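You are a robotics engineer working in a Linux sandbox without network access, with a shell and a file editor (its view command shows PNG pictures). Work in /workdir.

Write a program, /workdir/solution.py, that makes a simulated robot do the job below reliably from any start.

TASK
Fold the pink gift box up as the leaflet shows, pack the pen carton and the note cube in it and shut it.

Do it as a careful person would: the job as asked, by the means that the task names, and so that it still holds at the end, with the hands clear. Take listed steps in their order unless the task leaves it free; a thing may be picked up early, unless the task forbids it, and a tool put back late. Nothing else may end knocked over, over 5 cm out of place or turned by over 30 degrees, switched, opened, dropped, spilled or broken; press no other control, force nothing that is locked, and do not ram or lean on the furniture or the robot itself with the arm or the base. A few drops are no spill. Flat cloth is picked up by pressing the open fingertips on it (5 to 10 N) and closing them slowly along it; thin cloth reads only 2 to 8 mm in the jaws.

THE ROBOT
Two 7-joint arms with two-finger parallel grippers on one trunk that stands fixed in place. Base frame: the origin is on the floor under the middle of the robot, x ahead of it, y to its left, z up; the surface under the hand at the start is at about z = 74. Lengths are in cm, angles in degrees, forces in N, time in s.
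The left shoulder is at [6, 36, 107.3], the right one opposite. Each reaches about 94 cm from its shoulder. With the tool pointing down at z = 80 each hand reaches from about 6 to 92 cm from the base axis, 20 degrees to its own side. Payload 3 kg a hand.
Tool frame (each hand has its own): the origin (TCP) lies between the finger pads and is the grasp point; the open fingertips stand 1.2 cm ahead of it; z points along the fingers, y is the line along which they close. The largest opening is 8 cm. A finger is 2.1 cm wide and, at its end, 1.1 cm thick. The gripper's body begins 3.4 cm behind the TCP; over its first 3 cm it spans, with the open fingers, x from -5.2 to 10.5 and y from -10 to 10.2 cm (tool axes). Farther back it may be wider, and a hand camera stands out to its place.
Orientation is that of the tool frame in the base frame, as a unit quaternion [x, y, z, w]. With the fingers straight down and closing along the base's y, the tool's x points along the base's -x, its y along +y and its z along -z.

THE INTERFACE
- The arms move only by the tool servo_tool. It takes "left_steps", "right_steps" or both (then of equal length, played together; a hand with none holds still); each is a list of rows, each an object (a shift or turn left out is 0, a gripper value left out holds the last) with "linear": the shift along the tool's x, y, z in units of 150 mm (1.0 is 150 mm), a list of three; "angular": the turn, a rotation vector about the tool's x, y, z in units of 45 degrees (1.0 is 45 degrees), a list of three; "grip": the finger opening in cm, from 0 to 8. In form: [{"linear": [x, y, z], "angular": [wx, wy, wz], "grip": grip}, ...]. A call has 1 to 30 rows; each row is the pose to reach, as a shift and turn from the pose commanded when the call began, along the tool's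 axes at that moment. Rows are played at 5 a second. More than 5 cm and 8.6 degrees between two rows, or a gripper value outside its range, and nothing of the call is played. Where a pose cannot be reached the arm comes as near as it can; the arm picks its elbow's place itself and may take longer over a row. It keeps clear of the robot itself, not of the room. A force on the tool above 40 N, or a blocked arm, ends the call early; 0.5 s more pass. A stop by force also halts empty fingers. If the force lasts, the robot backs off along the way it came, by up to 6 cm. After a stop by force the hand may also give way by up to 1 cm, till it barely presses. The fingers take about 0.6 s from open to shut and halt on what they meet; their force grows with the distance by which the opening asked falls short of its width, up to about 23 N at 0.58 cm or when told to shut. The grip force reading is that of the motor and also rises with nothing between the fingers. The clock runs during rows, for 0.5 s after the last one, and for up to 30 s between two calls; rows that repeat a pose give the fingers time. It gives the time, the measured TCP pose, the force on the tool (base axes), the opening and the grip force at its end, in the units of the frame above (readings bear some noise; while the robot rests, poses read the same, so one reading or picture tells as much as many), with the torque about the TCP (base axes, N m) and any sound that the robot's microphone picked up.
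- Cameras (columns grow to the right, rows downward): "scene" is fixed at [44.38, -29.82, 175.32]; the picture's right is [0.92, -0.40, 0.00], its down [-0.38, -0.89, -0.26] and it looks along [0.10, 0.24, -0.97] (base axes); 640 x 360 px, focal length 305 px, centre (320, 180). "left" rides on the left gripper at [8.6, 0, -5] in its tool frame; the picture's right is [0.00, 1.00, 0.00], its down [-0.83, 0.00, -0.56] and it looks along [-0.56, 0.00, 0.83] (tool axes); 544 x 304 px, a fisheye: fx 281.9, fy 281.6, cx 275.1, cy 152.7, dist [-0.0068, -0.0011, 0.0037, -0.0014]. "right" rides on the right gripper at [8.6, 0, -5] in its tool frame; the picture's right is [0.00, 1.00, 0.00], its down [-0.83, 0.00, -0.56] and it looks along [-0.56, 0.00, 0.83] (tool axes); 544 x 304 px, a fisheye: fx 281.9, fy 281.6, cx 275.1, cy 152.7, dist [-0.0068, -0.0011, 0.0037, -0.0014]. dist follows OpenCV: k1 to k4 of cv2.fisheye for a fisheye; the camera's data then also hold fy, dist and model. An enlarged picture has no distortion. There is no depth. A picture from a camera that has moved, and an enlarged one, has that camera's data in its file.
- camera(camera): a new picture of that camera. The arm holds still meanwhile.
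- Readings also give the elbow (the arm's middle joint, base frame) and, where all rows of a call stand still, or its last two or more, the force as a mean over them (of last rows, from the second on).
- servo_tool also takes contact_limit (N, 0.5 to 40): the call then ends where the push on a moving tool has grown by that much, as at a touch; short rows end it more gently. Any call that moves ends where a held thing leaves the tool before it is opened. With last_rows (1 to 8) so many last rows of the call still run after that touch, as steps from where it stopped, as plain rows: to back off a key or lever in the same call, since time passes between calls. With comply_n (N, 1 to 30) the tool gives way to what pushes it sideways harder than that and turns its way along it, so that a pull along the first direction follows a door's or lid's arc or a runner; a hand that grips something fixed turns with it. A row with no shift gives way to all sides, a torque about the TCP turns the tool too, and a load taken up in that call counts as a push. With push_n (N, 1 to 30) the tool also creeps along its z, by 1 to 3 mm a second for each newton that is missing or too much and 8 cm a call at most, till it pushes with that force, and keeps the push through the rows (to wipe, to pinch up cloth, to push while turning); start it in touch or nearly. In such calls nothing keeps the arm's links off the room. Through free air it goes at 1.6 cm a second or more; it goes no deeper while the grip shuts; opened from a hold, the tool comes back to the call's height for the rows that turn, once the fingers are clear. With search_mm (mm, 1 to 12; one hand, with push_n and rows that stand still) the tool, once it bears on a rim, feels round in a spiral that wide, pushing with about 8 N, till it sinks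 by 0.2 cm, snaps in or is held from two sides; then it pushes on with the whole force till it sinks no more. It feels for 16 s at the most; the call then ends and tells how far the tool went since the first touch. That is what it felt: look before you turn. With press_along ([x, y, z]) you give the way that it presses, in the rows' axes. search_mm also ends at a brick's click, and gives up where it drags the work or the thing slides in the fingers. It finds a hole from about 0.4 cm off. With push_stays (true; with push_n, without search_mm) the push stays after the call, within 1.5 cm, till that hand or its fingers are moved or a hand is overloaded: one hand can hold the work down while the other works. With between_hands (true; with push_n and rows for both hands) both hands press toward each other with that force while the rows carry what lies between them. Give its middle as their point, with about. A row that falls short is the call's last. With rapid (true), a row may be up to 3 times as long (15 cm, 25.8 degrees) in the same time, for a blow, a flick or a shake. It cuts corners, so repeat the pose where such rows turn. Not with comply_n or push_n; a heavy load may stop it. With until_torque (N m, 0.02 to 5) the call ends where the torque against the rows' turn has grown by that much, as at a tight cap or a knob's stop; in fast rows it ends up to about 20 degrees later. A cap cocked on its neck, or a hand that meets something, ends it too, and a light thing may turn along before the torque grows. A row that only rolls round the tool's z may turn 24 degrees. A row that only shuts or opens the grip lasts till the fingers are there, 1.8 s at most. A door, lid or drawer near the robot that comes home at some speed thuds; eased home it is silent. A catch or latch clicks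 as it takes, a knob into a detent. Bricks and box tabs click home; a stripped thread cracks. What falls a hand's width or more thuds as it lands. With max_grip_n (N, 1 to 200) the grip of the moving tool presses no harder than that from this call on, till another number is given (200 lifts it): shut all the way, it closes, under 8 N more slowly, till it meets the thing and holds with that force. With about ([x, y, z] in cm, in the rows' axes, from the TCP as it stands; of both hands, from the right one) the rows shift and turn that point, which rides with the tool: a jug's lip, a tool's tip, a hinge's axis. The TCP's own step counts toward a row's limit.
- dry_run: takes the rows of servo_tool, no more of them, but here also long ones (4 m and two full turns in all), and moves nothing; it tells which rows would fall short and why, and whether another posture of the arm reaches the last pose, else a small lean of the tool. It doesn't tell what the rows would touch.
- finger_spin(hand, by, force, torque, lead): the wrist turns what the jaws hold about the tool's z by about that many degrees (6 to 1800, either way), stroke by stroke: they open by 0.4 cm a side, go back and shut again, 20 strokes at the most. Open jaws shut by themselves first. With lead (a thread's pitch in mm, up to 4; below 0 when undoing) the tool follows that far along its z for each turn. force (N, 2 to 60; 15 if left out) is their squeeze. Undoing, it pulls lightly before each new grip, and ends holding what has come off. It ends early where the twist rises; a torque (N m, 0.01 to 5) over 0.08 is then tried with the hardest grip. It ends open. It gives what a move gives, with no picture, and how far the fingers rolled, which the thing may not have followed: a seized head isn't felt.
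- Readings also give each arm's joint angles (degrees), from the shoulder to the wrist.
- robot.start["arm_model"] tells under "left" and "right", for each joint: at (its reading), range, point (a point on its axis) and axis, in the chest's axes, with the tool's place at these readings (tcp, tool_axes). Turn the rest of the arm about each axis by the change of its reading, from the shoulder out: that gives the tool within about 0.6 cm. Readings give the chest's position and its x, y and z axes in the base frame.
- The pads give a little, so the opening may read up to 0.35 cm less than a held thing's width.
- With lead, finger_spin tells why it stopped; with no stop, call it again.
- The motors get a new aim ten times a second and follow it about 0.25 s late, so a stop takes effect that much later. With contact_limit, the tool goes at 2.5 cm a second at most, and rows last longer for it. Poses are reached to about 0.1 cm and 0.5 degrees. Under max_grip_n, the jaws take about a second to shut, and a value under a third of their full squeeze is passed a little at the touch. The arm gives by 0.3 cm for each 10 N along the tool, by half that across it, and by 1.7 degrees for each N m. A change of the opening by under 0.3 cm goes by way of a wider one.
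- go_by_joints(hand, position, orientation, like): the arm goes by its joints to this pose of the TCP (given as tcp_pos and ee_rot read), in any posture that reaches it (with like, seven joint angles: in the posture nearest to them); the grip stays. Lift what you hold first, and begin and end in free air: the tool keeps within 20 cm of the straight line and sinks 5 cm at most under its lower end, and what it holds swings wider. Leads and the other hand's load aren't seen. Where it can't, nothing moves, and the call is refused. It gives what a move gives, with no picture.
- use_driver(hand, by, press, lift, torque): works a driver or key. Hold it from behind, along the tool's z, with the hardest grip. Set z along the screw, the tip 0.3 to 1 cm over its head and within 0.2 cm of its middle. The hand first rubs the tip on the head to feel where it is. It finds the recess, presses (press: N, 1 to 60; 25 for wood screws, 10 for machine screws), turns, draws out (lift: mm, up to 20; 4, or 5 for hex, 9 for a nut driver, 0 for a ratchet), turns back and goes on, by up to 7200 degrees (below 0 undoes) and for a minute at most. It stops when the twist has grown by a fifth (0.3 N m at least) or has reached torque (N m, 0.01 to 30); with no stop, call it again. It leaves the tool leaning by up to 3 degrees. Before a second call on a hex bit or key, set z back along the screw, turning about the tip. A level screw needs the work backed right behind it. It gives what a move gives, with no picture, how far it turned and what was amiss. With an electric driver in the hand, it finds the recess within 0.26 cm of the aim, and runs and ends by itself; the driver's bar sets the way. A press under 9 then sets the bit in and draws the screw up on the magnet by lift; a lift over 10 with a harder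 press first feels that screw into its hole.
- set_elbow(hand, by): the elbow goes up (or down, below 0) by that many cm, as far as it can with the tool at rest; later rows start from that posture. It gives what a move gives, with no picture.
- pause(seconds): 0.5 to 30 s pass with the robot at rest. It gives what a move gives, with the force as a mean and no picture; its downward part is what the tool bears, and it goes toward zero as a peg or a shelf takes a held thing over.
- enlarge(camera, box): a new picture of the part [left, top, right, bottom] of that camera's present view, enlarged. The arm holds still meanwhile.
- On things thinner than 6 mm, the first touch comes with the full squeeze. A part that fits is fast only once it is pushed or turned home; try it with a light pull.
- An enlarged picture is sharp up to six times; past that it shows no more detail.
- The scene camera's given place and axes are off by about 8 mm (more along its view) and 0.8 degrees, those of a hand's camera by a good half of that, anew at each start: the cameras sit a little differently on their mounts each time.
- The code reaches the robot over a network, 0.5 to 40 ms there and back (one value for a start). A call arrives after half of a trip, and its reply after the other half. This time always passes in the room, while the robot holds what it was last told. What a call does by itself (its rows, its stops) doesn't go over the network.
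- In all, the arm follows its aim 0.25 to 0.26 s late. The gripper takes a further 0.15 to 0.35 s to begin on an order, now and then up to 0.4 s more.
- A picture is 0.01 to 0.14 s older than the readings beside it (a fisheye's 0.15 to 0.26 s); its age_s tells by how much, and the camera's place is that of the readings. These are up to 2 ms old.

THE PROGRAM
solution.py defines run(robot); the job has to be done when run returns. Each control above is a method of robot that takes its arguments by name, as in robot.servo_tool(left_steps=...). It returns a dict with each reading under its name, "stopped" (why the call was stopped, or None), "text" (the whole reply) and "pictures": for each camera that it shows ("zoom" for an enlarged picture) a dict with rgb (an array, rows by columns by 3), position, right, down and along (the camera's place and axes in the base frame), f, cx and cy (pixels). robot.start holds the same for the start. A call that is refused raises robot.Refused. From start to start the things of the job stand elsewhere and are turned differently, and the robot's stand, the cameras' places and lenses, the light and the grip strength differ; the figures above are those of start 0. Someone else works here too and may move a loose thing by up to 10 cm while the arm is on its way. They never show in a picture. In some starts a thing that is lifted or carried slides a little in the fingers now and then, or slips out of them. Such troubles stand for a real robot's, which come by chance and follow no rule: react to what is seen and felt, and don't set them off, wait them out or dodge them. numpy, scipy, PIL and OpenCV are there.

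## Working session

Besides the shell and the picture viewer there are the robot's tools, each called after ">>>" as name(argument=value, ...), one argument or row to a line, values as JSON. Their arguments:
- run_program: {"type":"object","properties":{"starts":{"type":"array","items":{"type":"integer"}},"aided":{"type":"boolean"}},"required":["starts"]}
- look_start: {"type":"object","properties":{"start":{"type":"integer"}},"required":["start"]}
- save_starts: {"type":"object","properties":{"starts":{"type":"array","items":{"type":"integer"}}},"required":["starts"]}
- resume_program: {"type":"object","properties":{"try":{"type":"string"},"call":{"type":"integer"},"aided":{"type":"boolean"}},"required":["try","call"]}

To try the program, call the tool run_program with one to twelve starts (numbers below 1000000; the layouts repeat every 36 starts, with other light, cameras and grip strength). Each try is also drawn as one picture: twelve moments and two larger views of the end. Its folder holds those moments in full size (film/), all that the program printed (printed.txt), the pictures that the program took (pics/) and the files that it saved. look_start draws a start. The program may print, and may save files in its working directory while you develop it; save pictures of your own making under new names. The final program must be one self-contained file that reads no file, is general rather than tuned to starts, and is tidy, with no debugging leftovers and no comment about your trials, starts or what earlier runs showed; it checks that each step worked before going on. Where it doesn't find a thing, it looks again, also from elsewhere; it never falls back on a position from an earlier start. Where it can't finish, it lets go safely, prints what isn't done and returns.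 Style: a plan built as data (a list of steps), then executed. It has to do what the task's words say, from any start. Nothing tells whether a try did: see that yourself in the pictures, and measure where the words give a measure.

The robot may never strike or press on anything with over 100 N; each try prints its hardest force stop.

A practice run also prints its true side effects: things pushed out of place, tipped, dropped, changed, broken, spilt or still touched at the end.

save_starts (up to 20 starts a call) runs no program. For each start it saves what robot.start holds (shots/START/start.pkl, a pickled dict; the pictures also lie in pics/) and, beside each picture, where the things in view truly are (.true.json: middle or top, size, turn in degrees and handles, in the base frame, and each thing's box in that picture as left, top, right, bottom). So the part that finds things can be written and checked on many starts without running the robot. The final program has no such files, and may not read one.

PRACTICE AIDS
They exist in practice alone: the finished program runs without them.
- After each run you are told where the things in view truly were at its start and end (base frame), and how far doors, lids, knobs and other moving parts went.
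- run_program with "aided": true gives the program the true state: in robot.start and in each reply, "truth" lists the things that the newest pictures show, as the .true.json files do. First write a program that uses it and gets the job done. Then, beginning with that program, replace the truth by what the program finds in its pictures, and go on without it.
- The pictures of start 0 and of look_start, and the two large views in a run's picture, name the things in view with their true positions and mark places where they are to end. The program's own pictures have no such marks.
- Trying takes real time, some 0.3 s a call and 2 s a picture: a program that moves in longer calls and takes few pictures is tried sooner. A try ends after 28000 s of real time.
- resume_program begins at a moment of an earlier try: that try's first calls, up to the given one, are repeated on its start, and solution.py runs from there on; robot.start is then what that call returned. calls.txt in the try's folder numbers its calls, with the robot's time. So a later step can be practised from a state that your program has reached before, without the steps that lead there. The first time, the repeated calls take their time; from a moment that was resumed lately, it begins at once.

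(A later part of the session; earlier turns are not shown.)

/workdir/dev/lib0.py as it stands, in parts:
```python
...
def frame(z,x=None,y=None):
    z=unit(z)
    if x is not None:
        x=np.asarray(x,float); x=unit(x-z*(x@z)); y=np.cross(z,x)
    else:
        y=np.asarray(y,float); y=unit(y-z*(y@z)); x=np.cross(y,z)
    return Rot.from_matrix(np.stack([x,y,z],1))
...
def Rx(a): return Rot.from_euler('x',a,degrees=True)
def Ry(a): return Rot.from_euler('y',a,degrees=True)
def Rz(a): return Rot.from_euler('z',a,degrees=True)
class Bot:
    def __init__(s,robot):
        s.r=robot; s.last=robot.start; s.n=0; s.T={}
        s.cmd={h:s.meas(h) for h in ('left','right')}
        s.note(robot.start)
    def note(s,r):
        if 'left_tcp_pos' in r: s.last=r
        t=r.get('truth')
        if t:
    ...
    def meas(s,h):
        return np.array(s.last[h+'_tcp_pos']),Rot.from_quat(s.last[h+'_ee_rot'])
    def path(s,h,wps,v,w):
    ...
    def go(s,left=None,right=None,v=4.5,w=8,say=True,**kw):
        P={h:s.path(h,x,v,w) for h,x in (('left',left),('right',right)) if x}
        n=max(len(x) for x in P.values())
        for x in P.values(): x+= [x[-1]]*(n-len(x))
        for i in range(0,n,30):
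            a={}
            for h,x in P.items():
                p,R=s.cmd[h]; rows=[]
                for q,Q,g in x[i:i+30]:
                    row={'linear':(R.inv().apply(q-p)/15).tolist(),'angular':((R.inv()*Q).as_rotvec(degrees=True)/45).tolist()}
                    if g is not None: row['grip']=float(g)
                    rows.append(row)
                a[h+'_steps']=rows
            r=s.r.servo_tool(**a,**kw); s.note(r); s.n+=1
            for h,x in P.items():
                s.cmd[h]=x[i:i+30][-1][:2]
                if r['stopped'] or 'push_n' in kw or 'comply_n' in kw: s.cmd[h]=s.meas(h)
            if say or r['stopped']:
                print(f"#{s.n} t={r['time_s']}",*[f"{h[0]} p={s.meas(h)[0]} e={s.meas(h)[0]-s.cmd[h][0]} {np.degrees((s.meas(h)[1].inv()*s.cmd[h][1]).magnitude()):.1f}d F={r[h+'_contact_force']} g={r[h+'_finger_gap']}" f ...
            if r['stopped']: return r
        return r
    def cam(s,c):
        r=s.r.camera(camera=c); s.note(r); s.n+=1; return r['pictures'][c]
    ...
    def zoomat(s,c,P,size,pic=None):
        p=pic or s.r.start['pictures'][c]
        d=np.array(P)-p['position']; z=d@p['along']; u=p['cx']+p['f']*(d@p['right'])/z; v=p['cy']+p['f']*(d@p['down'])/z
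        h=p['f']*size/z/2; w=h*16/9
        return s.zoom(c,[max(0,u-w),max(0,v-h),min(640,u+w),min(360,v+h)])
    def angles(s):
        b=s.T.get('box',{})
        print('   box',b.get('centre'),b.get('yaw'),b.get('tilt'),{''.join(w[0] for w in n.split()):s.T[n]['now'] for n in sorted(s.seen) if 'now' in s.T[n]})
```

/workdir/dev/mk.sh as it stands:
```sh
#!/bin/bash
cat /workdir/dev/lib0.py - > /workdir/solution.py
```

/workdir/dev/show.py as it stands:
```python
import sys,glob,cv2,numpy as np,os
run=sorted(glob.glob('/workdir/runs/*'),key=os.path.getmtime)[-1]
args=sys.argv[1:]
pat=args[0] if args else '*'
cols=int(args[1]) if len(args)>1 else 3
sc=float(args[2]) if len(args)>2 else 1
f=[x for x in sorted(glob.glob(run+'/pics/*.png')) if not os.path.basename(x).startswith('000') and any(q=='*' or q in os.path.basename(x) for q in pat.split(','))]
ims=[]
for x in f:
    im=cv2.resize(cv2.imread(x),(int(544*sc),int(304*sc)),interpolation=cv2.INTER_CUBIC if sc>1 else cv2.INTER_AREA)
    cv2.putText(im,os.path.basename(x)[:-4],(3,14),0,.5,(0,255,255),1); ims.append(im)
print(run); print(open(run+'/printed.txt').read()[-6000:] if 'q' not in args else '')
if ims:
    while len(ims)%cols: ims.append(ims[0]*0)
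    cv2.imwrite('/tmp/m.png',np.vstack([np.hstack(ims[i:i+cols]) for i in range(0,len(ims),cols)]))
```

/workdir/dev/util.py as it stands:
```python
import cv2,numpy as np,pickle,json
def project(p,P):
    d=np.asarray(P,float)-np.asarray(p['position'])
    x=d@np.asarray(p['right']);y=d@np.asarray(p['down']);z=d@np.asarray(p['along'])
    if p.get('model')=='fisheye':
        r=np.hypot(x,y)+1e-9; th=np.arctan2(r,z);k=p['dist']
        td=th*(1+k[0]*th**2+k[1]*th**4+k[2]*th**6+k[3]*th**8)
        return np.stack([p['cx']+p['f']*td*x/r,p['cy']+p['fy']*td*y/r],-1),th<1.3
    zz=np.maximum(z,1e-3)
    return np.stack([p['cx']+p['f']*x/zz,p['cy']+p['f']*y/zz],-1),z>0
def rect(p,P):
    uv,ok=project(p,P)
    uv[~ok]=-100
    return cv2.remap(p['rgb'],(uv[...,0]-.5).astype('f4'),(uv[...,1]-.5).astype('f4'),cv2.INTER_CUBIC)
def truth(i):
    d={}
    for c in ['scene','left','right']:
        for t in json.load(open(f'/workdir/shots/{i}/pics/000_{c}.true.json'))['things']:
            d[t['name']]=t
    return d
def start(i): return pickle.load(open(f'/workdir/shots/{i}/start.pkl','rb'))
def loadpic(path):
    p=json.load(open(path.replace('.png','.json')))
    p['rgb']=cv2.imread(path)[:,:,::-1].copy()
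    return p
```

View /tmp/m.png

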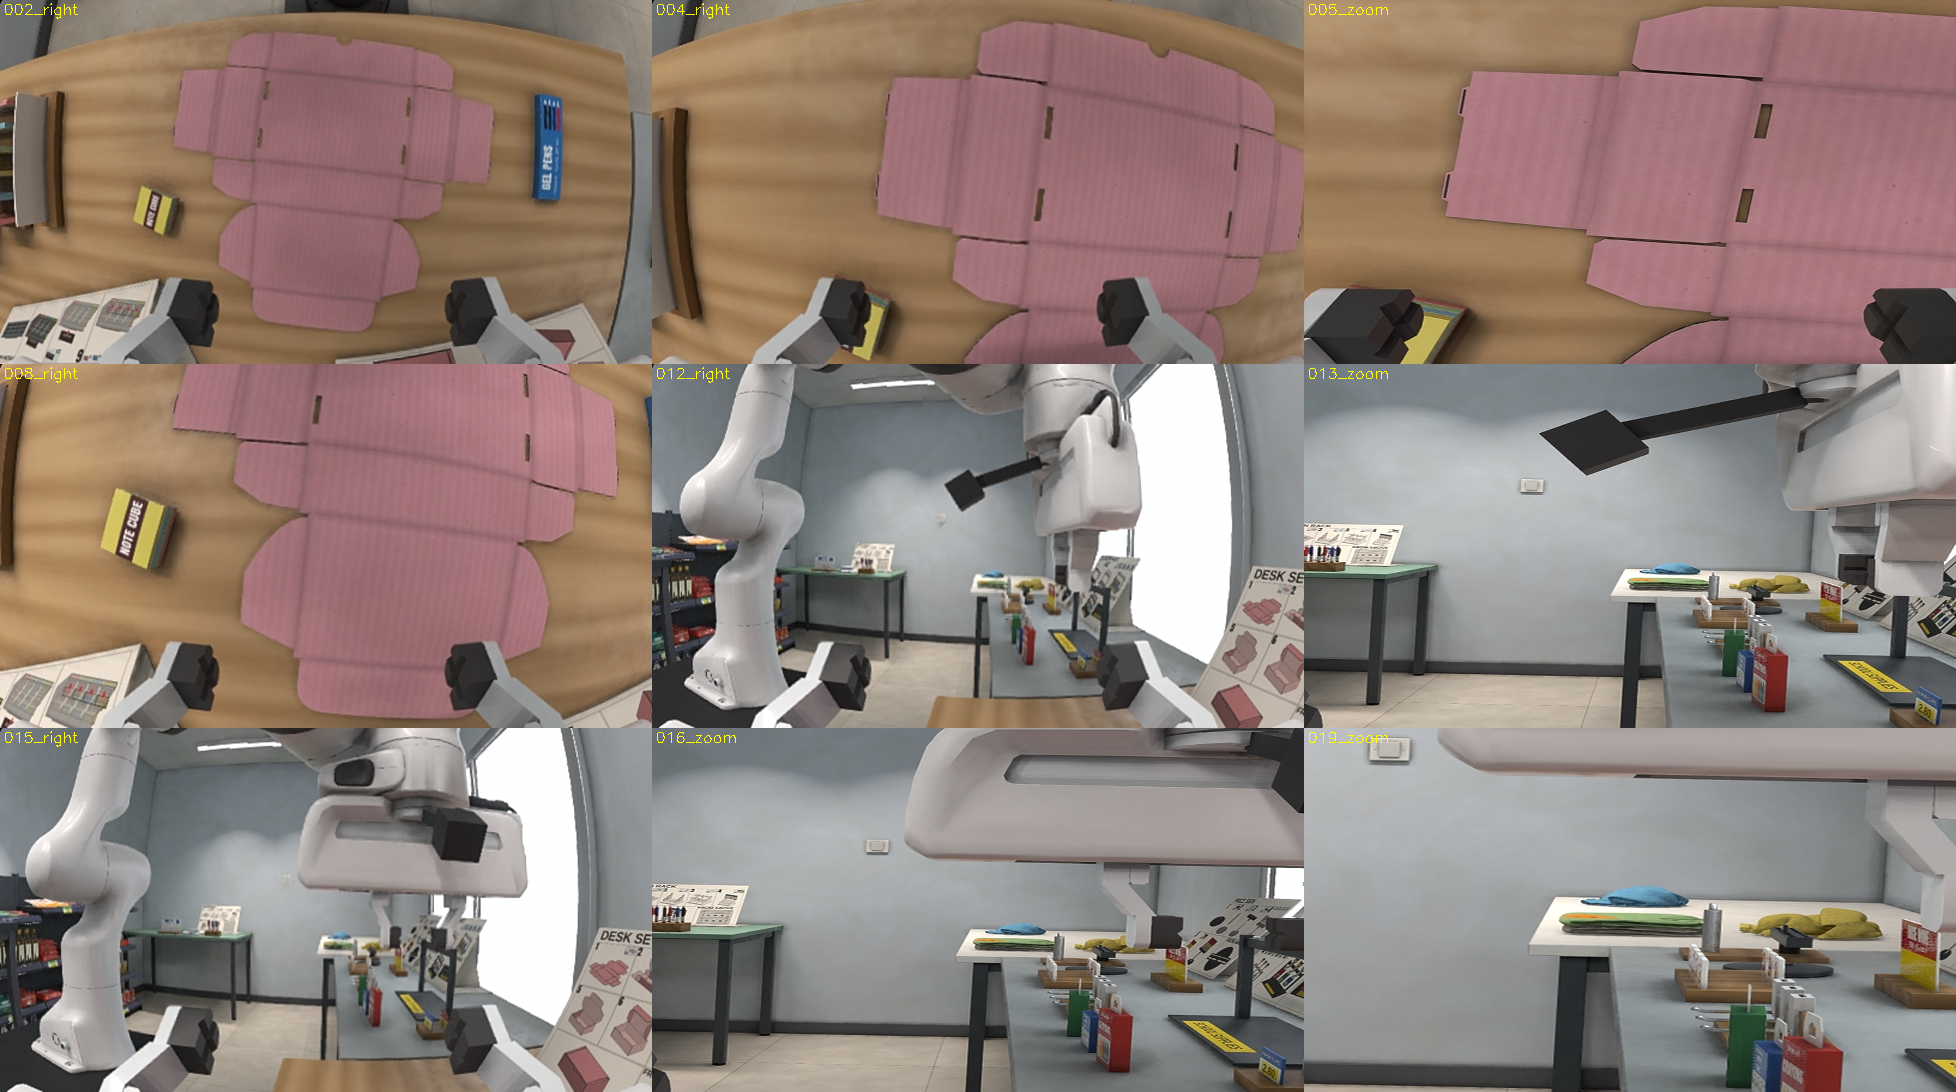

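```bash
cd /workdir; cat > /tmp/a.py <<'E'
import sys; sys.path.insert(0,'/workdir/dev')
from util import *
p=loadpic('/workdir/runs/004_start11/pics/002_right.png')
a=np.radians(-97.0)
S=22
U,V=np.meshgrid(np.arange(-24,24,1/S),np.arange(30,-14,-1/S))
P=np.stack([55+U*np.cos(a)-V*np.sin(a),-5.7+U*np.sin(a)+V*np.cos(a),U*0+74.3],-1)
im=rect(p,P)[:,:,::-1].copy()
im2=rect(loadpic('/workdir/runs/004_start11/pics/005_zoom.png'),P)[:,:,::-1].copy()
m=im2.sum(2)>0
for I in (im,im2):
  for u in range(-24,24,2):
    for v in range(-14,30,2):
        cv2.circle(I,(int((u+24)*S),int((30-v)*S)),1,(0,0,0) if u%10 or v%10 else (0,255,255),-1)
cv2.imwrite('/tmp/m.png',np.hstack([im,im2[:,24*S:]]))
E
python3 /tmp/a.py
```

```text
(no output)
```

View /tmp/m.png

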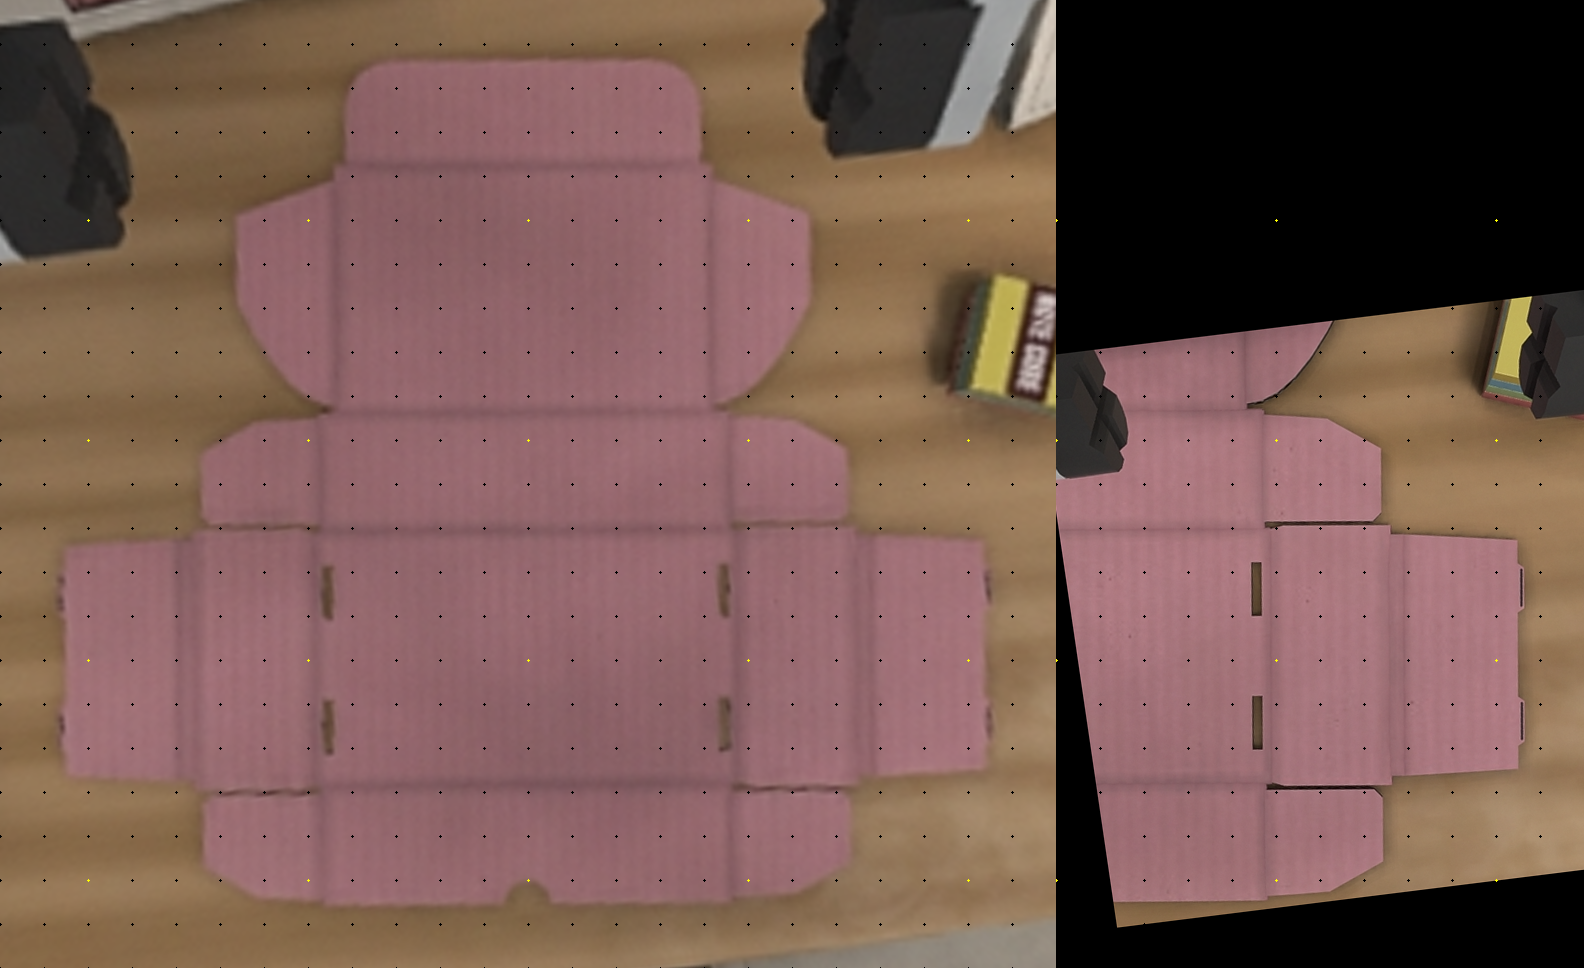

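```bash
cd /workdir; python3 - <<'E'
s=open('dev/lib0.py').read()
s=s.replace("if r['stopped'] or 'push_n' in kw","short='short by' in r['text'] or 'approached' in r['text']\n                if r['stopped'] or short or 'push_n' in kw")
s=s.replace("if r['stopped']: return r","if r['stopped'] or short: return r")
s=s.replace("if say or r['stopped']:","if say or r['stopped'] or short:")
s=s.replace("if 'sound' in l or 'click' in l or 'short' in l])","if not l.startswith(('time_s','left_','right_','chest','left joints','right joints'))])")
s+='''    def setbox(s,c=None,yaw=None):
        if c is None: c=s.T['box']['centre']; yaw=s.T['box']['yaw']
        s.c=np.array([c[0],c[1],74.0]); s.B=Rz(yaw)
    def P(s,u,v,z): return s.c+s.B.apply([u,v,z])
    def pose(s,p,R,off=(0,0,1.2),g=None):
        Q=s.B*R
        return (s.P(*p)-Q.apply(off),Q,g)
    def tip(s,h,off=(0,0,1.2)):
        p,R=s.meas(h); return s.B.inv().apply(p+R.apply(off)-s.c)
    def rel(s,h,d,g=None):
        return (s.cmd[h][0]+s.B.apply(d),None,g)
'''
open('dev/lib0.py','w').write(s)
E
dev/mk.sh <<'E'
def run(robot):
    b=Bot(robot); b.setbox(); print([k for k in robot.start])
    RL=Ry(-20)*frame([0,0,-1],x=[-1,0,0]); RR=Rx(8)*frame([0,0,-1],x=[1,0,0])
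    print(RR.as_matrix())
    off=(0,4*np.sign(RR.apply([0,1,0])[1])*-1,1.2)
    b.go(left=[b.pose((-8,0,10),RL,g=0),b.pose((-8,0,1.5),RL)],right=[b.pose((5,-12.2,10),RR,off,8),b.pose((5,-12.2,1),RR,off)])
    r=b.go(left=[b.pose((-8,0,-1),RL)],v=.5,contact_limit=3); print(b.tip('left'))
    r=b.go(left=[(None,)]*5,push_n=8,push_stays=True); print(b.tip('left'))
    r=b.go(right=[b.pose((5,-12.2,-1),RR,off)],v=.2,contact_limit=2); print(b.tip('right',off))
    r=b.go(right=[(None,)]*3); print(b.tip('right',off))
    b.go(right=[b.rel('right',(0,0,.05))]*3); print(b.tip('right',off))
    b.go(right=[b.rel('right',(0,2,0))],v=.1,contact_limit=2); print(b.tip('right',off))
    b.go(right=[(None,)]*3); print(b.tip('right',off))
    b.cam('right'); b.angles()
    p=b.tip('right',off)
    for a0 in range(0,60,15):
        b.go(right=[b.pose(p+[0,5.5*(1-np.cos(np.radians(a)))+a*.003,5.5*np.sin(np.radians(a))],RR,off) for a in range(a0+3,a0+16,3)])
        b.angles(); b.cam('right'); b.angles()
    b.zoomat('scene',b.P(0,-5,3),25)
E
```

```text
(no output)
```

>>> run_program(
  starts=[11],
  aided=true,
)

```text
start 11: the program ran to its end; ended at 19 s after 18 calls; force stops 0; side effects: desk set is still touched; picture: runs/005_start11/film.png
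truly, at the start (base frame, cm): pink gift box middle [55.0, -5.7, 74.1], turned -97.0 degrees; pen carton middle [57.6, 25.2, 74.8], turned 177.0 degrees; pink gift box inside top [55.4, -5.8, 74.3], turned -97.0 degrees; note cube middle [66.1, -30.0, 75.2], turned 160.0 degrees; pink gift box right wall top middle [53.1, -21.3, 74.1], turned to 0.0 degrees (shut 90.0, open 0.0); pink gift box right outer wall middle [53.4, -18.2, 74.1], turned to -0.0 degrees (shut 90.0, open 0.0); pink gift box right inner wall middle [52.7, -24.3, 74.1], turned to 0.0 degrees (shut 90.0, open 0.0); pink gift box right front ear middle [45.0, -16.7, 74.1], turned to -0.0 degrees (shut 90.0, open 0.0); pink gift box right back ear middle [62.0, -18.8, 74.1], turned to 0.0 degrees (shut 90.0, open 0.0); pink gift box left inner wall middle [57.2, 12.9, 74.1], turned to 0.0 degrees (shut 90.0, open 0.0); pink gift box left wall top middle [56.9, 9.8, 74.1], turned to 0.0 degrees (shut 90.0, open 0.0); pink gift box left outer wall middle [56.5, 6.8, 74.1], turned to -0.0 degrees (shut 90.0, open 0.0); pink gift box left front ear middle [48.0, 7.3, 74.1], turned to -0.0 degrees (shut 90.0, open 0.0); pink gift box front wall middle [46.4, -4.7, 74.1], turned to 0.0 degrees (shut 90.0, open 0.0); pink gift box back wall middle [63.6, -6.8, 74.1], turned to -0.0 degrees (shut 90.0, open 0.0); pink gift box right lid wing middle [70.8, -18.5, 74.1], turned to 0.0 degrees (shut 90.0, open 0.0)
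truly, at the end (base frame, cm): pink gift box middle [55.0, -5.8, 74.1], turned -97.0 degrees; pen carton middle [57.6, 25.2, 74.8], turned 177.0 degrees; pink gift box inside top [55.4, -5.8, 74.3], turned -97.0 degrees; note cube middle [66.1, -30.0, 75.2], turned 160.0 degrees; pink gift box left outer wall middle [56.5, 6.7, 74.2], turned to 0.0 degrees (shut 90.0, open 0.0); pink gift box left wall top middle [56.9, 9.8, 74.2], turned to -0.0 degrees (shut 90.0, open 0.0); pink gift box front wall middle [46.4, -4.7, 74.2], turned to 0.0 degrees (shut 90.0, open 0.0); pink gift box left back ear middle [64.9, 5.2, 74.2], turned to 0.0 degrees (shut 90.0, open 0.0); pink gift box left front ear middle [48.0, 7.2, 74.2], turned to 0.0 degrees (shut 90.0, open 0.0); pink gift box left inner wall middle [57.3, 12.8, 74.2], turned to -0.0 degrees (shut 90.0, open 0.0); pink gift box right front ear middle [45.1, -16.8, 74.2], turned to -0.0 degrees (shut 90.0, open 0.0); pink gift box right outer wall middle [53.5, -18.3, 74.2], turned to 0.0 degrees (shut 90.0, open 0.0); pink gift box back wall middle [63.6, -6.8, 74.1], turned to 0.0 degrees (shut 90.0, open 0.0); pink gift box right wall top middle [53.1, -21.4, 74.2], turned to -0.0 degrees (shut 90.0, open 0.0); pink gift box right inner wall middle [52.7, -24.4, 74.2], turned to -0.0 degrees (shut 90.0, open 0.0); pink gift box right back ear middle [62.0, -18.8, 74.2], turned to -0.0 degrees (shut 90.0, open 0.0)
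truly, parts that move: pink gift box right wall top turns from 90 (shut) to 0 (open) degrees: 0 at the start, 0 to 0 on the way, -0 at the end; pink gift box right outer wall turns from 90 (shut) to 0 (open) degrees: -0 at the start, -0 to -0 on the way, 0 at the end; pink gift box right inner wall turns from 90 (shut) to 0 (open) degrees: 0 at the start, 0 to 0 on the way, -0 at the end; pink gift box right front ear turns from 90 (shut) to 0 (open) degrees: -0 at the start, -0 to -0 on the way, -0 at the end; pink gift box right back ear turns from 90 (shut) to 0 (open) degrees: 0 at the start, 0 to 0 on the way, -0 at the end; pink gift box left inner wall turns from 90 (shut) to 0 (open) degrees: 0 at the start, 0 to 0 on the way, -0 at the end; pink gift box left wall top turns from 90 (shut) to 0 (open) degrees: 0 at the start, 0 to 0 on the way, -0 at the end; pink gift box left outer wall turns from 90 (shut) to 0 (open) degrees: -0 at the start, -0 to -0 on the way, 0 at the end
 75.91] e=[0. 0. 0.] 0.0d F=[0.3, -0.1, -1.3] g=8.0 stopped in row 6 (right hand): the force on the tool changed by as much as was asked; the commanded pose now lies on the row's line, as far along as the tool got stopped in row 6 (right hand): the force on the tool changed by as much as was asked; the commanded pose now lies on the row's line, as far along as the tool got
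[  4.89 -11.75   0.16]
#8 t=13.0 r p=[46.51 -9.61 75.91] e=[ 0.01 -0.01  0.  ] 0.0d F=[-0.5, -0.8, 0.2] g=8.0 
[  4.9  -11.74   0.16]
   box [55.0, -5.8, 74.1] -97.0 0 {'bw': 0.0, 'fw': 0.0, 'lbe': 0.0, 'lfe': 0.0, 'liw': -0.0, 'llw': 0.0, 'low': 0.0, 'lwt': -0.0, 'rfe': -0.0, 'riw': -0.0, 'row': 0.0, 'rwt': -0.0}
#10 t=14.6 r p=[46.78 -9.62 77.38] e=[0.04 0.01 0.05] 0.2d F=[-0.1, -0.1, 0.0] g=8.0 
   box [55.0, -5.8, 74.1] -97.0 0 {'bw': 0.0, 'fw': 0.0, 'lbe': 0.0, 'lfe': 0.0, 'liw': -0.0, 'llw': 0.0, 'low': 0.0, 'lwt': -0.0, 'rfe': -0.0, 'riw': -0.0, 'row': 0.0, 'rwt': -0.0}
   box [55.0, -5.8, 74.1] -97.0 0 {'bw': 0.0, 'fw': 0.0, 'lbe': 0.0, 'lfe': 0.0, 'liw': -0.0, 'llw': 0.0, 'low': 0.0, 'lwt': -0.0, 'rfe': -0.0, 'riw': -0.0, 'row': 0.0, 'rwt': -0.0}
#12 t=16.1 r p=[47.43 -9.73 78.64] e=[ 0.1  -0.03 -0.02] 0.2d F=[0.6, -0.1, -0.4] g=8.0 
   box [55.0, -5.8, 74.1] -97.0 0 {'bw': 0.0, 'fw': 0.0, 'lbe': 0.0, 'lfe': 0.0, 'liw': -0.0, 'llw': 0.0, 'low': 0.0, 'lwt': -0.0, 'rfe': -0.0, 'riw': -0.0, 'row': 0.0, 'rwt': -0.0}
   box [55.0, -5.8, 74.1] -97.0 0 {'bw': 0.0, 'fw': 0.0, 'lbe': 0.0, 'lfe': 0.0, 'liw': -0.0, 'llw': 0.0, 'low': 0.0, 'lwt': -0.0, 'rfe': -0.0, 'riw': -0.0, 'row': 0.0, 'rwt': -0.0}
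#14 t=17.6 r p=[48.33 -9.74 79.82] e=[0.08 0.07 0.02] 0.4d F=[0.7, 0.0, 0.5] g=8.0 
   box [55.0, -5.8, 74.1] -97.0 0 {'bw': 0.0, 'fw': 0.0, 'lbe': 0.0, 'lfe': 0.0, 'liw': -0.0, 'low': 0.0, 'lwt': -0.0, 'rbe': -0.0, 'rfe': -0.0, 'riw': -0.0, 'row': 0.0, 'rwt': -0.0}
   box [55.0, -5.8, 74.1] -97.0 0 {'bw': 0.0, 'fw': 0.0, 'lbe': 0.0, 'lfe': 0.0, 'liw': -0.0, 'low': 0.0, 'lwt': -0.0, 'rbe': -0.0, 'rfe': -0.0, 'riw': -0.0, 'row': 0.0, 'rwt': -0.0}
#16 t=19.2 r p=[49.47 -9.95 80.65] e=[ 0.05  0.   -0.02] 0.2d F=[-0.2, 0.3, -0.3] g=8.0 
   box [55.0, -5.8, 74.1] -97.0 0 {'bw': 0.0, 'fw': 0.0, 'lbe': 0.0, 'lfe': 0.0, 'liw': -0.0, 'low': 0.0, 'lwt': -0.0, 'rbe': -0.0, 'rfe': -0.0, 'riw': -0.0, 'row': 0.0, 'rwt': -0.0}
   box [55.0, -5.8, 74.1] -97.0 0 {'bw': 0.0, 'fw': 0.0, 'lbe': 0.0, 'lfe': 0.0, 'liw': -0.0, 'low': 0.0, 'lwt': -0.0, 'rbe': -0.0, 'rfe': -0.0, 'riw': -0.0, 'row': 0.0, 'rwt': -0.0}
```

```bash
cd /workdir; python3 dev/show.py '*' 3 1.0 q; head -c 2600 runs/005_start11/printed.txt | sed 's/stopped in row.*/STOP/'
```

```text
/workdir/runs/005_start11

['stopped', 'text', 'time_s', 'left_tcp_pos', 'left_ee_rot', 'left_contact_force', 'left_moment', 'left_finger_gap', 'left_gripper_force', 'left_joint angles', 'left_elbow', 'right_tcp_pos', 'right_ee_rot', 'right_contact_force', 'right_moment', 'right_finger_gap', 'right_gripper_force', 'right_joint angles', 'right_elbow', 'chest position', 'chest axes', 'truth', 'pictures', 'arm_model']
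[[ 1.    0.    0.  ]
 [ 0.   -0.99  0.14]
 [ 0.   -0.14 -0.99]]
#1 t=3.6 l p=[56.05  2.71 76.84] e=[0.03 0.06 0.21] 0.5d F=[-0.2, 0.3, 1.7] g=0.0 r p=[46.17 -9.58 76.6 ] e=[ 0.12  0.06 -0.15] 0.2d F=[-0.4, -0.6, 0.5] g=8.0 
#2 t=4.9 l p=[56.06  2.76 75.79] e=[0. 0. 0.] 0.0d F=[-0.4, 0.4, 1.4] g=0.0 STOP
[-8.11  0.02  0.66]
#3 t=6.4 l p=[56.09  2.71 75.77] e=[0. 0. 0.] 0.0d F=[0.6, 2.8, 5.6] g=0.0 
[-8.07  0.06  0.64]
#4 t=8.0 r p=[46.14 -9.52 75.92] e=[0. 0. 0.] 0.0d F=[-0.6, -0.3, 0.7] g=8.0 STOP
[  4.86 -12.12   0.17]
#5 t=9.1 r p=[46.15 -9.52 75.93] e=[0.01 0.   0.01] 0.0d F=[0.9, 0.2, 0.4] g=8.0 
[  4.86 -12.11   0.18]
#6 t=10.3 r p=[46.15 -9.52 75.93] e=[ 0.01  0.   -0.04] 0.0d F=[0.1, -0.9, 1.1] g=8.0 
[  4.86 -12.11   0.18]
#7 t=11.9 r p=[46.5  -9.6  75.91] e=[0. 0. 0.] 0.0d F=[0.3, -0.1, -1.3] g=8.0 STOP
[  4.89 -11.75   0.16]
#8 t=13.0 r p=[46.51 -9.61 75.91] e=[ 0.01 -0.01  0.  ] 0.0d F=[-0.5, -0.8, 0.2] g=8.0 
[  4.9  -11.74   0.16]
   box [55.0, -5.8, 74.1] -97.0 0 {'bw': 0.0, 'fw': 0.0, 'lbe': 0.0, 'lfe': 0.0, 'liw': -0.0, 'llw': 0.0, 'low': 0.0, 'lwt': -0.0, 'rfe': -0.0, 'riw': -0.0, 'row': 0.0, 'rwt': -0.0}
#10 t=14.6 r p=[46.78 -9.62 77.38] e=[0.04 0.01 0.05] 0.2d F=[-0.1, -0.1, 0.0] g=8.0 
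   box [55.0, -5.8, 74.1] -
```

View /tmp/m.png

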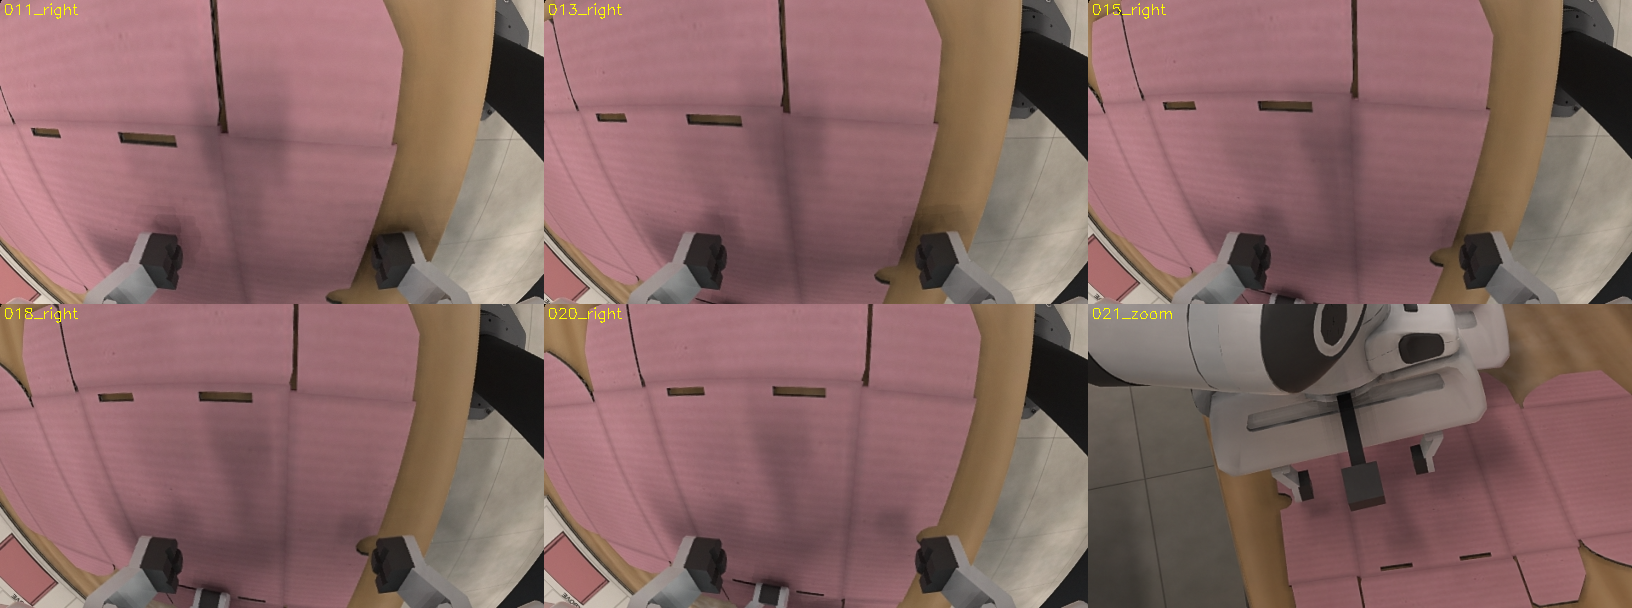

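```bash
cd /workdir; python3 - <<'E'
s=open('dev/lib0.py').read()
a=s.index("                print(f\"#{s.n}"); e=s.index("\n",a)
s=s[:a]+'''                msg=[l[:110] for l in r['text'].split('\\n') if not l.startswith(('time_s','left_','right_','chest','left joints','right joints'))]
                msg=['TOUCH' if 'as much as was asked' in m else m for m in msg]
                log(f"#{s.n}",*[f"{h[0]} tip={s.tip(h,s.off[h])} e={np.linalg.norm(s.meas(h)[0]-s.cmd[h][0]):.2f} F={s.B.inv().apply(r[h+'_contact_force']).round(1)} g={r[h+'_finger_gap']}" for h in P],*msg)'''+s[e:]
s=s.replace("class Bot:","def log(*a):\n    print(*a,file=open('log.txt','a'))\nclass Bot:")
s=s.replace("s.n=0; s.T={}","s.n=0; s.T={}; s.off={'left':(0,0,1.2),'right':(0,0,1.2)}; s.B=Rz(0); s.c=np.zeros(3)")
s=s.replace("print('   box'","log('   box'")
open('dev/lib0.py','w').write(s)
s=open('dev/show.py').read()
s=s.replace("open(run+'/printed.txt').read()[-6000:] if 'q' not in args else ''","open(run+'/log.txt').read()[-7000:] if 'q' not in args else ''")
open('dev/show.py','w').write(s)
E
dev/mk.sh <<'E'
def run(robot):
    b=Bot(robot); b.setbox()
    RL=Ry(-20)*frame([0,0,-1],x=[-1,0,0]); RR=Rx(4)*frame([0,0,-1],x=[1,0,0])
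    off=b.off['right']=(0,4,1.2)
    b.go(left=[b.pose((-8,0,10),RL,g=0),b.pose((-8,0,1.5),RL)],right=[b.pose((5,-12.2,10),RR,off,8),b.pose((5,-12.2,1),RR,off)])
    r=b.go(left=[b.pose((-8,0,-1),RL)],v=.5,contact_limit=3)
    r=b.go(left=[(None,)]*5,push_n=12,push_stays=True)
    r=b.go(right=[b.pose((5,-12.2,-1),RR,off)],v=.2,contact_limit=3)
    z=b.tip('right',off)[2]+.05
    for v in [-11.8,-11.6,-11.4,-11.3,-11.2]:
        b.go(right=[b.pose((5,v,z),RR,off)]*4)
    b.cam('right'); b.angles()
    p=np.array([5,v,z])
    for a0 in range(0,60,10):
        b.go(right=[b.pose(p+[0,5.5*(1-np.cos(np.radians(a)))+a*.004,5.5*np.sin(np.radians(a))],RR,off) for a in list(range(a0+2,a0+11,2))+[a0+10]*3])
        b.angles()
        if a0 in (10,50): b.cam('right')
E
```

```text
(no output)
```

>>> run_program(
  starts=[11],
  aided=true,
)

```text
start 11: the program ran to its end; ended at 27 s after 18 calls; force stops 0; side effects: desk set is still touched; picture: runs/006_start11/film.png
truly, at the start (base frame, cm): pink gift box middle [55.0, -5.7, 74.1], turned -97.0 degrees; pen carton middle [57.6, 25.2, 74.8], turned 177.0 degrees; pink gift box inside top [55.4, -5.8, 74.3], turned -97.0 degrees; note cube middle [66.1, -30.0, 75.2], turned 160.0 degrees; pink gift box right wall top middle [53.1, -21.3, 74.1], turned to 0.0 degrees (shut 90.0, open 0.0); pink gift box right outer wall middle [53.4, -18.2, 74.1], turned to -0.0 degrees (shut 90.0, open 0.0); pink gift box right inner wall middle [52.7, -24.3, 74.1], turned to 0.0 degrees (shut 90.0, open 0.0); pink gift box right front ear middle [45.0, -16.7, 74.1], turned to -0.0 degrees (shut 90.0, open 0.0); pink gift box right back ear middle [62.0, -18.8, 74.1], turned to 0.0 degrees (shut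 90.0, open 0.0); pink gift box left inner wall middle [57.2, 12.9, 74.1], turned to 0.0 degrees (shut 90.0, open 0.0); pink gift box left wall top middle [56.9, 9.8, 74.1], turned to 0.0 degrees (shut 90.0, open 0.0); pink gift box left outer wall middle [56.5, 6.8, 74.1], turned to -0.0 degrees (shut 90.0, open 0.0); pink gift box left front ear middle [48.0, 7.3, 74.1], turned to -0.0 degrees (shut 90.0, open 0.0); pink gift box front wall middle [46.4, -4.7, 74.1], turned to 0.0 degrees (shut 90.0, open 0.0); pink gift box back wall middle [63.6, -6.8, 74.1], turned to -0.0 degrees (shut 90.0, open 0.0); pink gift box right lid wing middle [70.8, -18.5, 74.1], turned to 0.0 degrees (shut 90.0, open 0.0)
truly, at the end (base frame, cm): pink gift box middle [55.1, -5.9, 74.1], turned -97.0 degrees; pen carton middle [57.6, 25.2, 74.8], turned 177.0 degrees; pink gift box inside top [55.5, -5.9, 74.3], turned -97.0 degrees; note cube middle [66.1, -30.0, 75.2], turned 160.0 degrees; pink gift box left outer wall middle [56.6, 6.6, 74.2], turned to 0.0 degrees (shut 90.0, open 0.0); pink gift box left wall top middle [56.9, 9.7, 74.2], turned to -0.0 degrees (shut 90.0, open 0.0); pink gift box front wall middle [46.6, -4.9, 74.2], turned to 0.0 degrees (shut 90.0, open 0.0); pink gift box left back ear middle [65.0, 5.2, 74.2], turned to 0.0 degrees (shut 90.0, open 0.0); pink gift box left front ear middle [48.0, 7.1, 74.2], turned to 0.0 degrees (shut 90.0, open 0.0); pink gift box right front ear middle [45.3, -16.9, 74.2], turned to -0.0 degrees (shut 90.0, open 0.0); pink gift box left inner wall middle [57.3, 12.7, 74.2], turned to -0.0 degrees (shut 90.0, open 0.0); pink gift box right outer wall middle [53.7, -18.4, 74.2], turned to 0.0 degrees (shut 90.0, open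 0.0); pink gift box back wall middle [63.7, -6.9, 74.1], turned to 0.0 degrees (shut 90.0, open 0.0); pink gift box right wall top middle [53.3, -21.5, 74.2], turned to -0.0 degrees (shut 90.0, open 0.0); pink gift box right inner wall middle [53.0, -24.5, 74.2], turned to -0.0 degrees (shut 90.0, open 0.0); pink gift box right back ear middle [62.2, -18.9, 74.2], turned to -0.0 degrees (shut 90.0, open 0.0)
truly, parts that move: pink gift box right wall top turns from 90 (shut) to 0 (open) degrees: 0 at the start, 0 to 0 on the way, -0 at the end; pink gift box right outer wall turns from 90 (shut) to 0 (open) degrees: -0 at the start, -0 to -0 on the way, 0 at the end; pink gift box right inner wall turns from 90 (shut) to 0 (open) degrees: 0 at the start, 0 to 0 on the way, -0 at the end; pink gift box right front ear turns from 90 (shut) to 0 (open) degrees: -0 at the start, -0 to -0 on the way, -0 at the end; pink gift box right back ear turns from 90 (shut) to 0 (open) degrees: 0 at the start, 0 to 0 on the way, -0 at the end; pink gift box left inner wall turns from 90 (shut) to 0 (open) degrees: 0 at the start, 0 to 0 on the way, -0 at the end; pink gift box left wall top turns from 90 (shut) to 0 (open) degrees: 0 at the start, 0 to 0 on the way, -0 at the end; pink gift box left outer wall turns from 90 (shut) to 0 (open) degrees: -0 at the start, -0 to -0 on the way, 0 at the end
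```

```bash
cd /workdir; python3 dev/show.py '*' 3 1.0
```

```text
/workdir/runs/006_start11
#1 l tip=[-8.11  0.02  1.75] e=0.28 F=[-0.3 -0.   2.1] g=0.0 r tip=[  4.98 -12.12   0.85] e=0.18 F=[ 0.7 -0.4  0.6] g=8.0
#2 l tip=[-8.15  0.02  0.66] e=0.00 F=[-0.1 -0.2  1.1] g=0.0 TOUCH
#3 l tip=[-8.06  0.1   0.6 ] e=0.00 F=[-3.8 -3.  13.8] g=0.0
#4 r tip=[  4.85 -12.09   0.11] e=0.00 F=[ 0.8 -0.3  0.7] g=7.99 TOUCH
#5 r tip=[  5.05 -11.82   0.1 ] e=0.08 F=[ 0.3  0.2 -0.1] g=8.0
#6 r tip=[  5.1  -11.63   0.11] e=0.11 F=[ 0.2 -0.9 -0.3] g=8.0
#7 r tip=[  5.08 -11.42   0.15] e=0.08 F=[ 0.1  0.4 -0.5] g=8.0
#8 r tip=[  5.1  -11.31   0.15] e=0.09 F=[-0.8  0.4 -0.1] g=8.0
#9 r tip=[  5.12 -11.27   0.16] e=0.13 F=[ 0.6 -2.6  0.4] g=8.0
   box [55.1, -5.8, 74.1] -97.0 0 {'bw': 0.0, 'fw': 0.0, 'lbe': 0.0, 'lfe': 0.0, 'liw': -0.0, 'llw': 0.0, 'low': 0.0, 'lwt': -0.0, 'rfe': -0.0, 'riw': -0.0, 'row': -0.0, 'rwt': -0.0}
#11 r tip=[  5.11 -11.1    1.05] e=0.13 F=[-0.5 -0.2  0.6] g=8.0
   box [55.1, -5.9, 74.1] -97.0 0 {'bw': 0.0, 'fw': 0.0, 'lbe': 0.0, 'lfe': 0.0, 'liw': -0.0, 'llw': 0.0, 'low': 0.0, 'lwt': -0.0, 'rfe': -0.0, 'riw': -0.0, 'row': 0.0, 'rwt': -0.0}
#12 r tip=[  5.09 -10.81   1.94] e=0.13 F=[ 0.4  0.  -0.2] g=8.0
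   box [55.1, -5.9, 74.1] -97.0 0 {'bw': 0.0, 'fw': 0.0, 'lbe': 0.0, 'lfe': 0.0, 'liw': -0.0, 'llw': 0.0, 'low': 0.0, 'lwt': -0.0, 'rfe': -0.0, 'riw': -0.0, 'row': 0.0, 'rwt': -0.0}
#14 r tip=[  5.09 -10.38   2.84] e=0.12 F=[0.1 0.4 0. ] g=8.0
   box [55.1, -5.9, 74.1] -97.0 0 {'bw': 0.0, 'fw': 0.0, 'lbe': 0.0, 'lfe': 0.0, 'liw': -0.0, 'low': 0.0, 'lwt': -0.0, 'rbe': -0.0, 'rfe': -0.0, 'riw': -0.0, 'row': 0.0, 'rwt': -0.0}
#15 r tip=[ 5.1  -9.87  3.55] e=0.21 F=[0.  0.7 0.3] g=8.0
   box [55.1, -5.9, 74.1] -97.0 0 {'bw': 0.0, 'fw': 0.0, 'lbe': 0.0, 'lfe': 0.0, 'liw': -0.0, 'low': 0.0, 'lwt': -0.0, 'rbe': -0.0, 'rfe': -0.0, 'riw': -0.0, 'row': 0.0, 'rwt': -0.0}
#16 r tip=[ 5.12 -9.11  4.31] e=0.15 F=[-0.1  0.7  0.1] g=8.0
   box [55.1, -5.9, 74.1] -97.0 0 {'bw': 0.0, 'fw': 0.0, 'lbe': 0.0, 'lfe': 0.0, 'liw': -0.0, 'low': 0.0, 'lwt': -0.0, 'rbe': -0.0, 'rfe': -0.0, 'riw': -0.0, 'row': 0.0, 'rwt': -0.0}
#17 r tip=[ 5.08 -8.31  4.83] e=0.16 F=[ 1.3  0.5 -0.9] g=8.0
   box [55.1, -5.9, 74.1] -97.0 0 {'bw': 0.0, 'fw': 0.0, 'lbe': 0.0, 'lfe': 0.0, 'liw': -0.0, 'low': 0.0, 'lwt': -0.0, 'rbe': -0.0, 'rfe': -0.0, 'riw': -0.0, 'row': 0.0, 'rwt': -0.0}
```

```bash
cd /workdir; dev/mk.sh <<'E'
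def run(robot):
    b=Bot(robot); b.setbox()
    RL=Ry(-25)*frame([0,0,-1],x=[-1,0,0]); RR=frame([0,1,-.8],x=[0,1,1])
    b.go(left=[b.pose((-12,0,10),RL,g=6),b.pose((-12,0,1.5),RL)],right=[b.pose((4,-14,20),frame([0,0,-1],x=[1,0,0]),g=0),b.pose((4,-14,8),RR,g=0)])
    r=b.go(left=[b.pose((-12,0,-1),RL)],v=.5,contact_limit=3)
    r=b.go(left=[(None,)]*3+[b.rel('left',(0,-2,0))]*2,v=.5,push_n=8,push_stays=True)
    b.cam('right'); b.angles(); b.setbox()
    def arc(a,r=4.3,d=1.0):
        a=np.radians(a); return b.pose((4,-5.9-r*np.cos(a)-d*np.sin(a),.15+r*np.sin(a)-d*np.cos(a)),RR)
    b.go(right=[b.pose((4,-13.5,-2.5),RR),b.pose((4,-10,-2.5),RR)],v=2)
    prev=0
    for top in (30,60,90,110,130,150):
        b.go(right=[arc(a) for a in range(max(0,prev-50),top+1,5)]+[arc(top)]*5); b.angles()
        b.zoomat('scene',b.P(0,-5,3),25)
        b.go(right=[arc(a) for a in range(top,max(0,top-70)-1,-5)]+[(None,)]*5); b.angles()
        prev=top
    robot.pause(seconds=10);b.cam('right'); b.angles()
E
```

```text
(no output)
```

>>> run_program(
  starts=[8],
  aided=true,
)

```text
start 8: the program ran to its end; ended at 73 s after 25 calls; force stops 0; side effects: desk set left side is still touched; picture: runs/007_start8/film.png
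truly, at the start (base frame, cm): pink gift box middle [44.5, 6.1, 74.1], turned -93.0 degrees; pen carton middle [66.5, 27.7, 74.8], turned -132.0 degrees; pink gift box inside top [44.9, 6.1, 74.3], turned -93.0 degrees; note cube middle [40.2, -30.6, 75.2], turned 105.0 degrees; pink gift box right back ear middle [52.4, -6.4, 74.1], turned to 0.0 degrees (shut 90.0, open 0.0); pink gift box right inner wall middle [43.6, -12.6, 74.1], turned to 0.0 degrees (shut 90.0, open 0.0); pink gift box right lid wing middle [61.3, -5.5, 74.1], turned to 0.0 degrees (shut 90.0, open 0.0); pink gift box right wall top middle [43.7, -9.6, 74.1], turned to 0.0 degrees (shut 90.0, open 0.0); pink gift box right outer wall middle [43.9, -6.5, 74.1], turned to -0.0 degrees (shut 90.0, open 0.0); pink gift box left inner wall middle [45.5, 24.8, 74.1], turned to 0.0 degrees (shut 90.0, open 0.0); pink gift box left back ear middle [53.6, 17.8, 74.1], turned to 0.0 degrees (shut 90.0, open 0.0); pink gift box left wall top middle [45.3, 21.8, 74.1], turned to 0.0 degrees (shut 90.0, open 0.0); pink gift box back wall middle [53.2, 5.7, 74.1], turned to -0.0 degrees (shut 90.0, open 0.0); pink gift box left lid wing middle [62.3, 15.9, 74.1], turned to 0.0 degrees (shut 90.0, open 0.0); pink gift box left outer wall middle [45.2, 18.7, 74.1], turned to -0.0 degrees (shut 90.0, open 0.0); pink gift box lid middle [61.7, 5.3, 74.1], turned to -0.0 degrees (shut 90.0, open 0.0)
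truly, at the end (base frame, cm): pink gift box middle [46.5, 6.3, 74.2], turned -80.0 degrees; pen carton middle [66.7, 29.7, 74.8], turned -141.0 degrees; pink gift box inside top [46.9, 6.4, 74.3], turned -80.0 degrees; note cube middle [40.2, -30.6, 75.2], turned 105.0 degrees; pink gift box left outer wall middle [44.3, 18.7, 74.1], turned to 0.0 degrees (shut 90.0, open 0.0); pink gift box left wall top middle [43.8, 21.7, 74.2], turned to 0.9 degrees (shut 90.0, open 0.0); pink gift box left inner wall middle [43.3, 24.7, 74.2], turned to 0.6 degrees (shut 90.0, open 0.0); pink gift box front wall middle [38.0, 4.8, 74.2], turned to 0.4 degrees (shut 90.0, open 0.0); pink gift box left front ear middle [36.0, 16.7, 74.2], turned to 0.7 degrees (shut 90.0, open 0.0); pink gift box left back ear middle [52.8, 19.7, 74.2], turned to 0.9 degrees (shut 90.0, open 0.0); pink gift box right front ear middle [40.2, -7.1, 74.2], turned to -0.2 degrees (shut 90.0, open 0.0); pink gift box back wall middle [55.0, 7.8, 74.2], turned to -0.0 degrees (shut 90.0, open 0.0); pink gift box right outer wall middle [48.7, -6.1, 74.2], turned to -0.2 degrees (shut 90.0, open 0.0); pink gift box left lid wing middle [61.7, 19.8, 74.2], turned to 1.0 degrees (shut 90.0, open 0.0); pink gift box right wall top middle [49.2, -9.2, 74.2], turned to 0.2 degrees (shut 90.0, open 0.0); pink gift box right inner wall middle [49.7, -12.2, 74.2], turned to 0.2 degrees (shut 90.0, open 0.0)
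truly, parts that move: pink gift box right back ear turns from 90 (shut) to 0 (open) degrees: 0 at the start, 0 to 0 on the way, 0 at the end; pink gift box right inner wall turns from 90 (shut) to 0 (open) degrees: 0 at the start, 0 to 0.2 on the way, 0.2 at the end; pink gift box right lid wing turns from 90 (shut) to 0 (open) degrees: 0 at the start, 0 to 0 on the way, 0 at the end; pink gift box right wall top turns from 90 (shut) to 0 (open) degrees: 0 at the start, 0 to 0.2 on the way, 0.2 at the end; pink gift box right outer wall turns from 90 (shut) to 0 (open) degrees: -0 at the start, -0.6 to -0 on the way, -0.2 at the end; pink gift box left inner wall turns from 90 (shut) to 0 (open) degrees: 0 at the start, 0 to 0.7 on the way, 0.6 at the end; pink gift box left back ear turns from 90 (shut) to 0 (open) degrees: 0 at the start, 0 to 13.7 on the way, 0.9 at the end; pink gift box left wall top turns from 90 (shut) to 0 (open) degrees: 0 at the start, 0 to 5.7 on the way, 0.9 at the end
```

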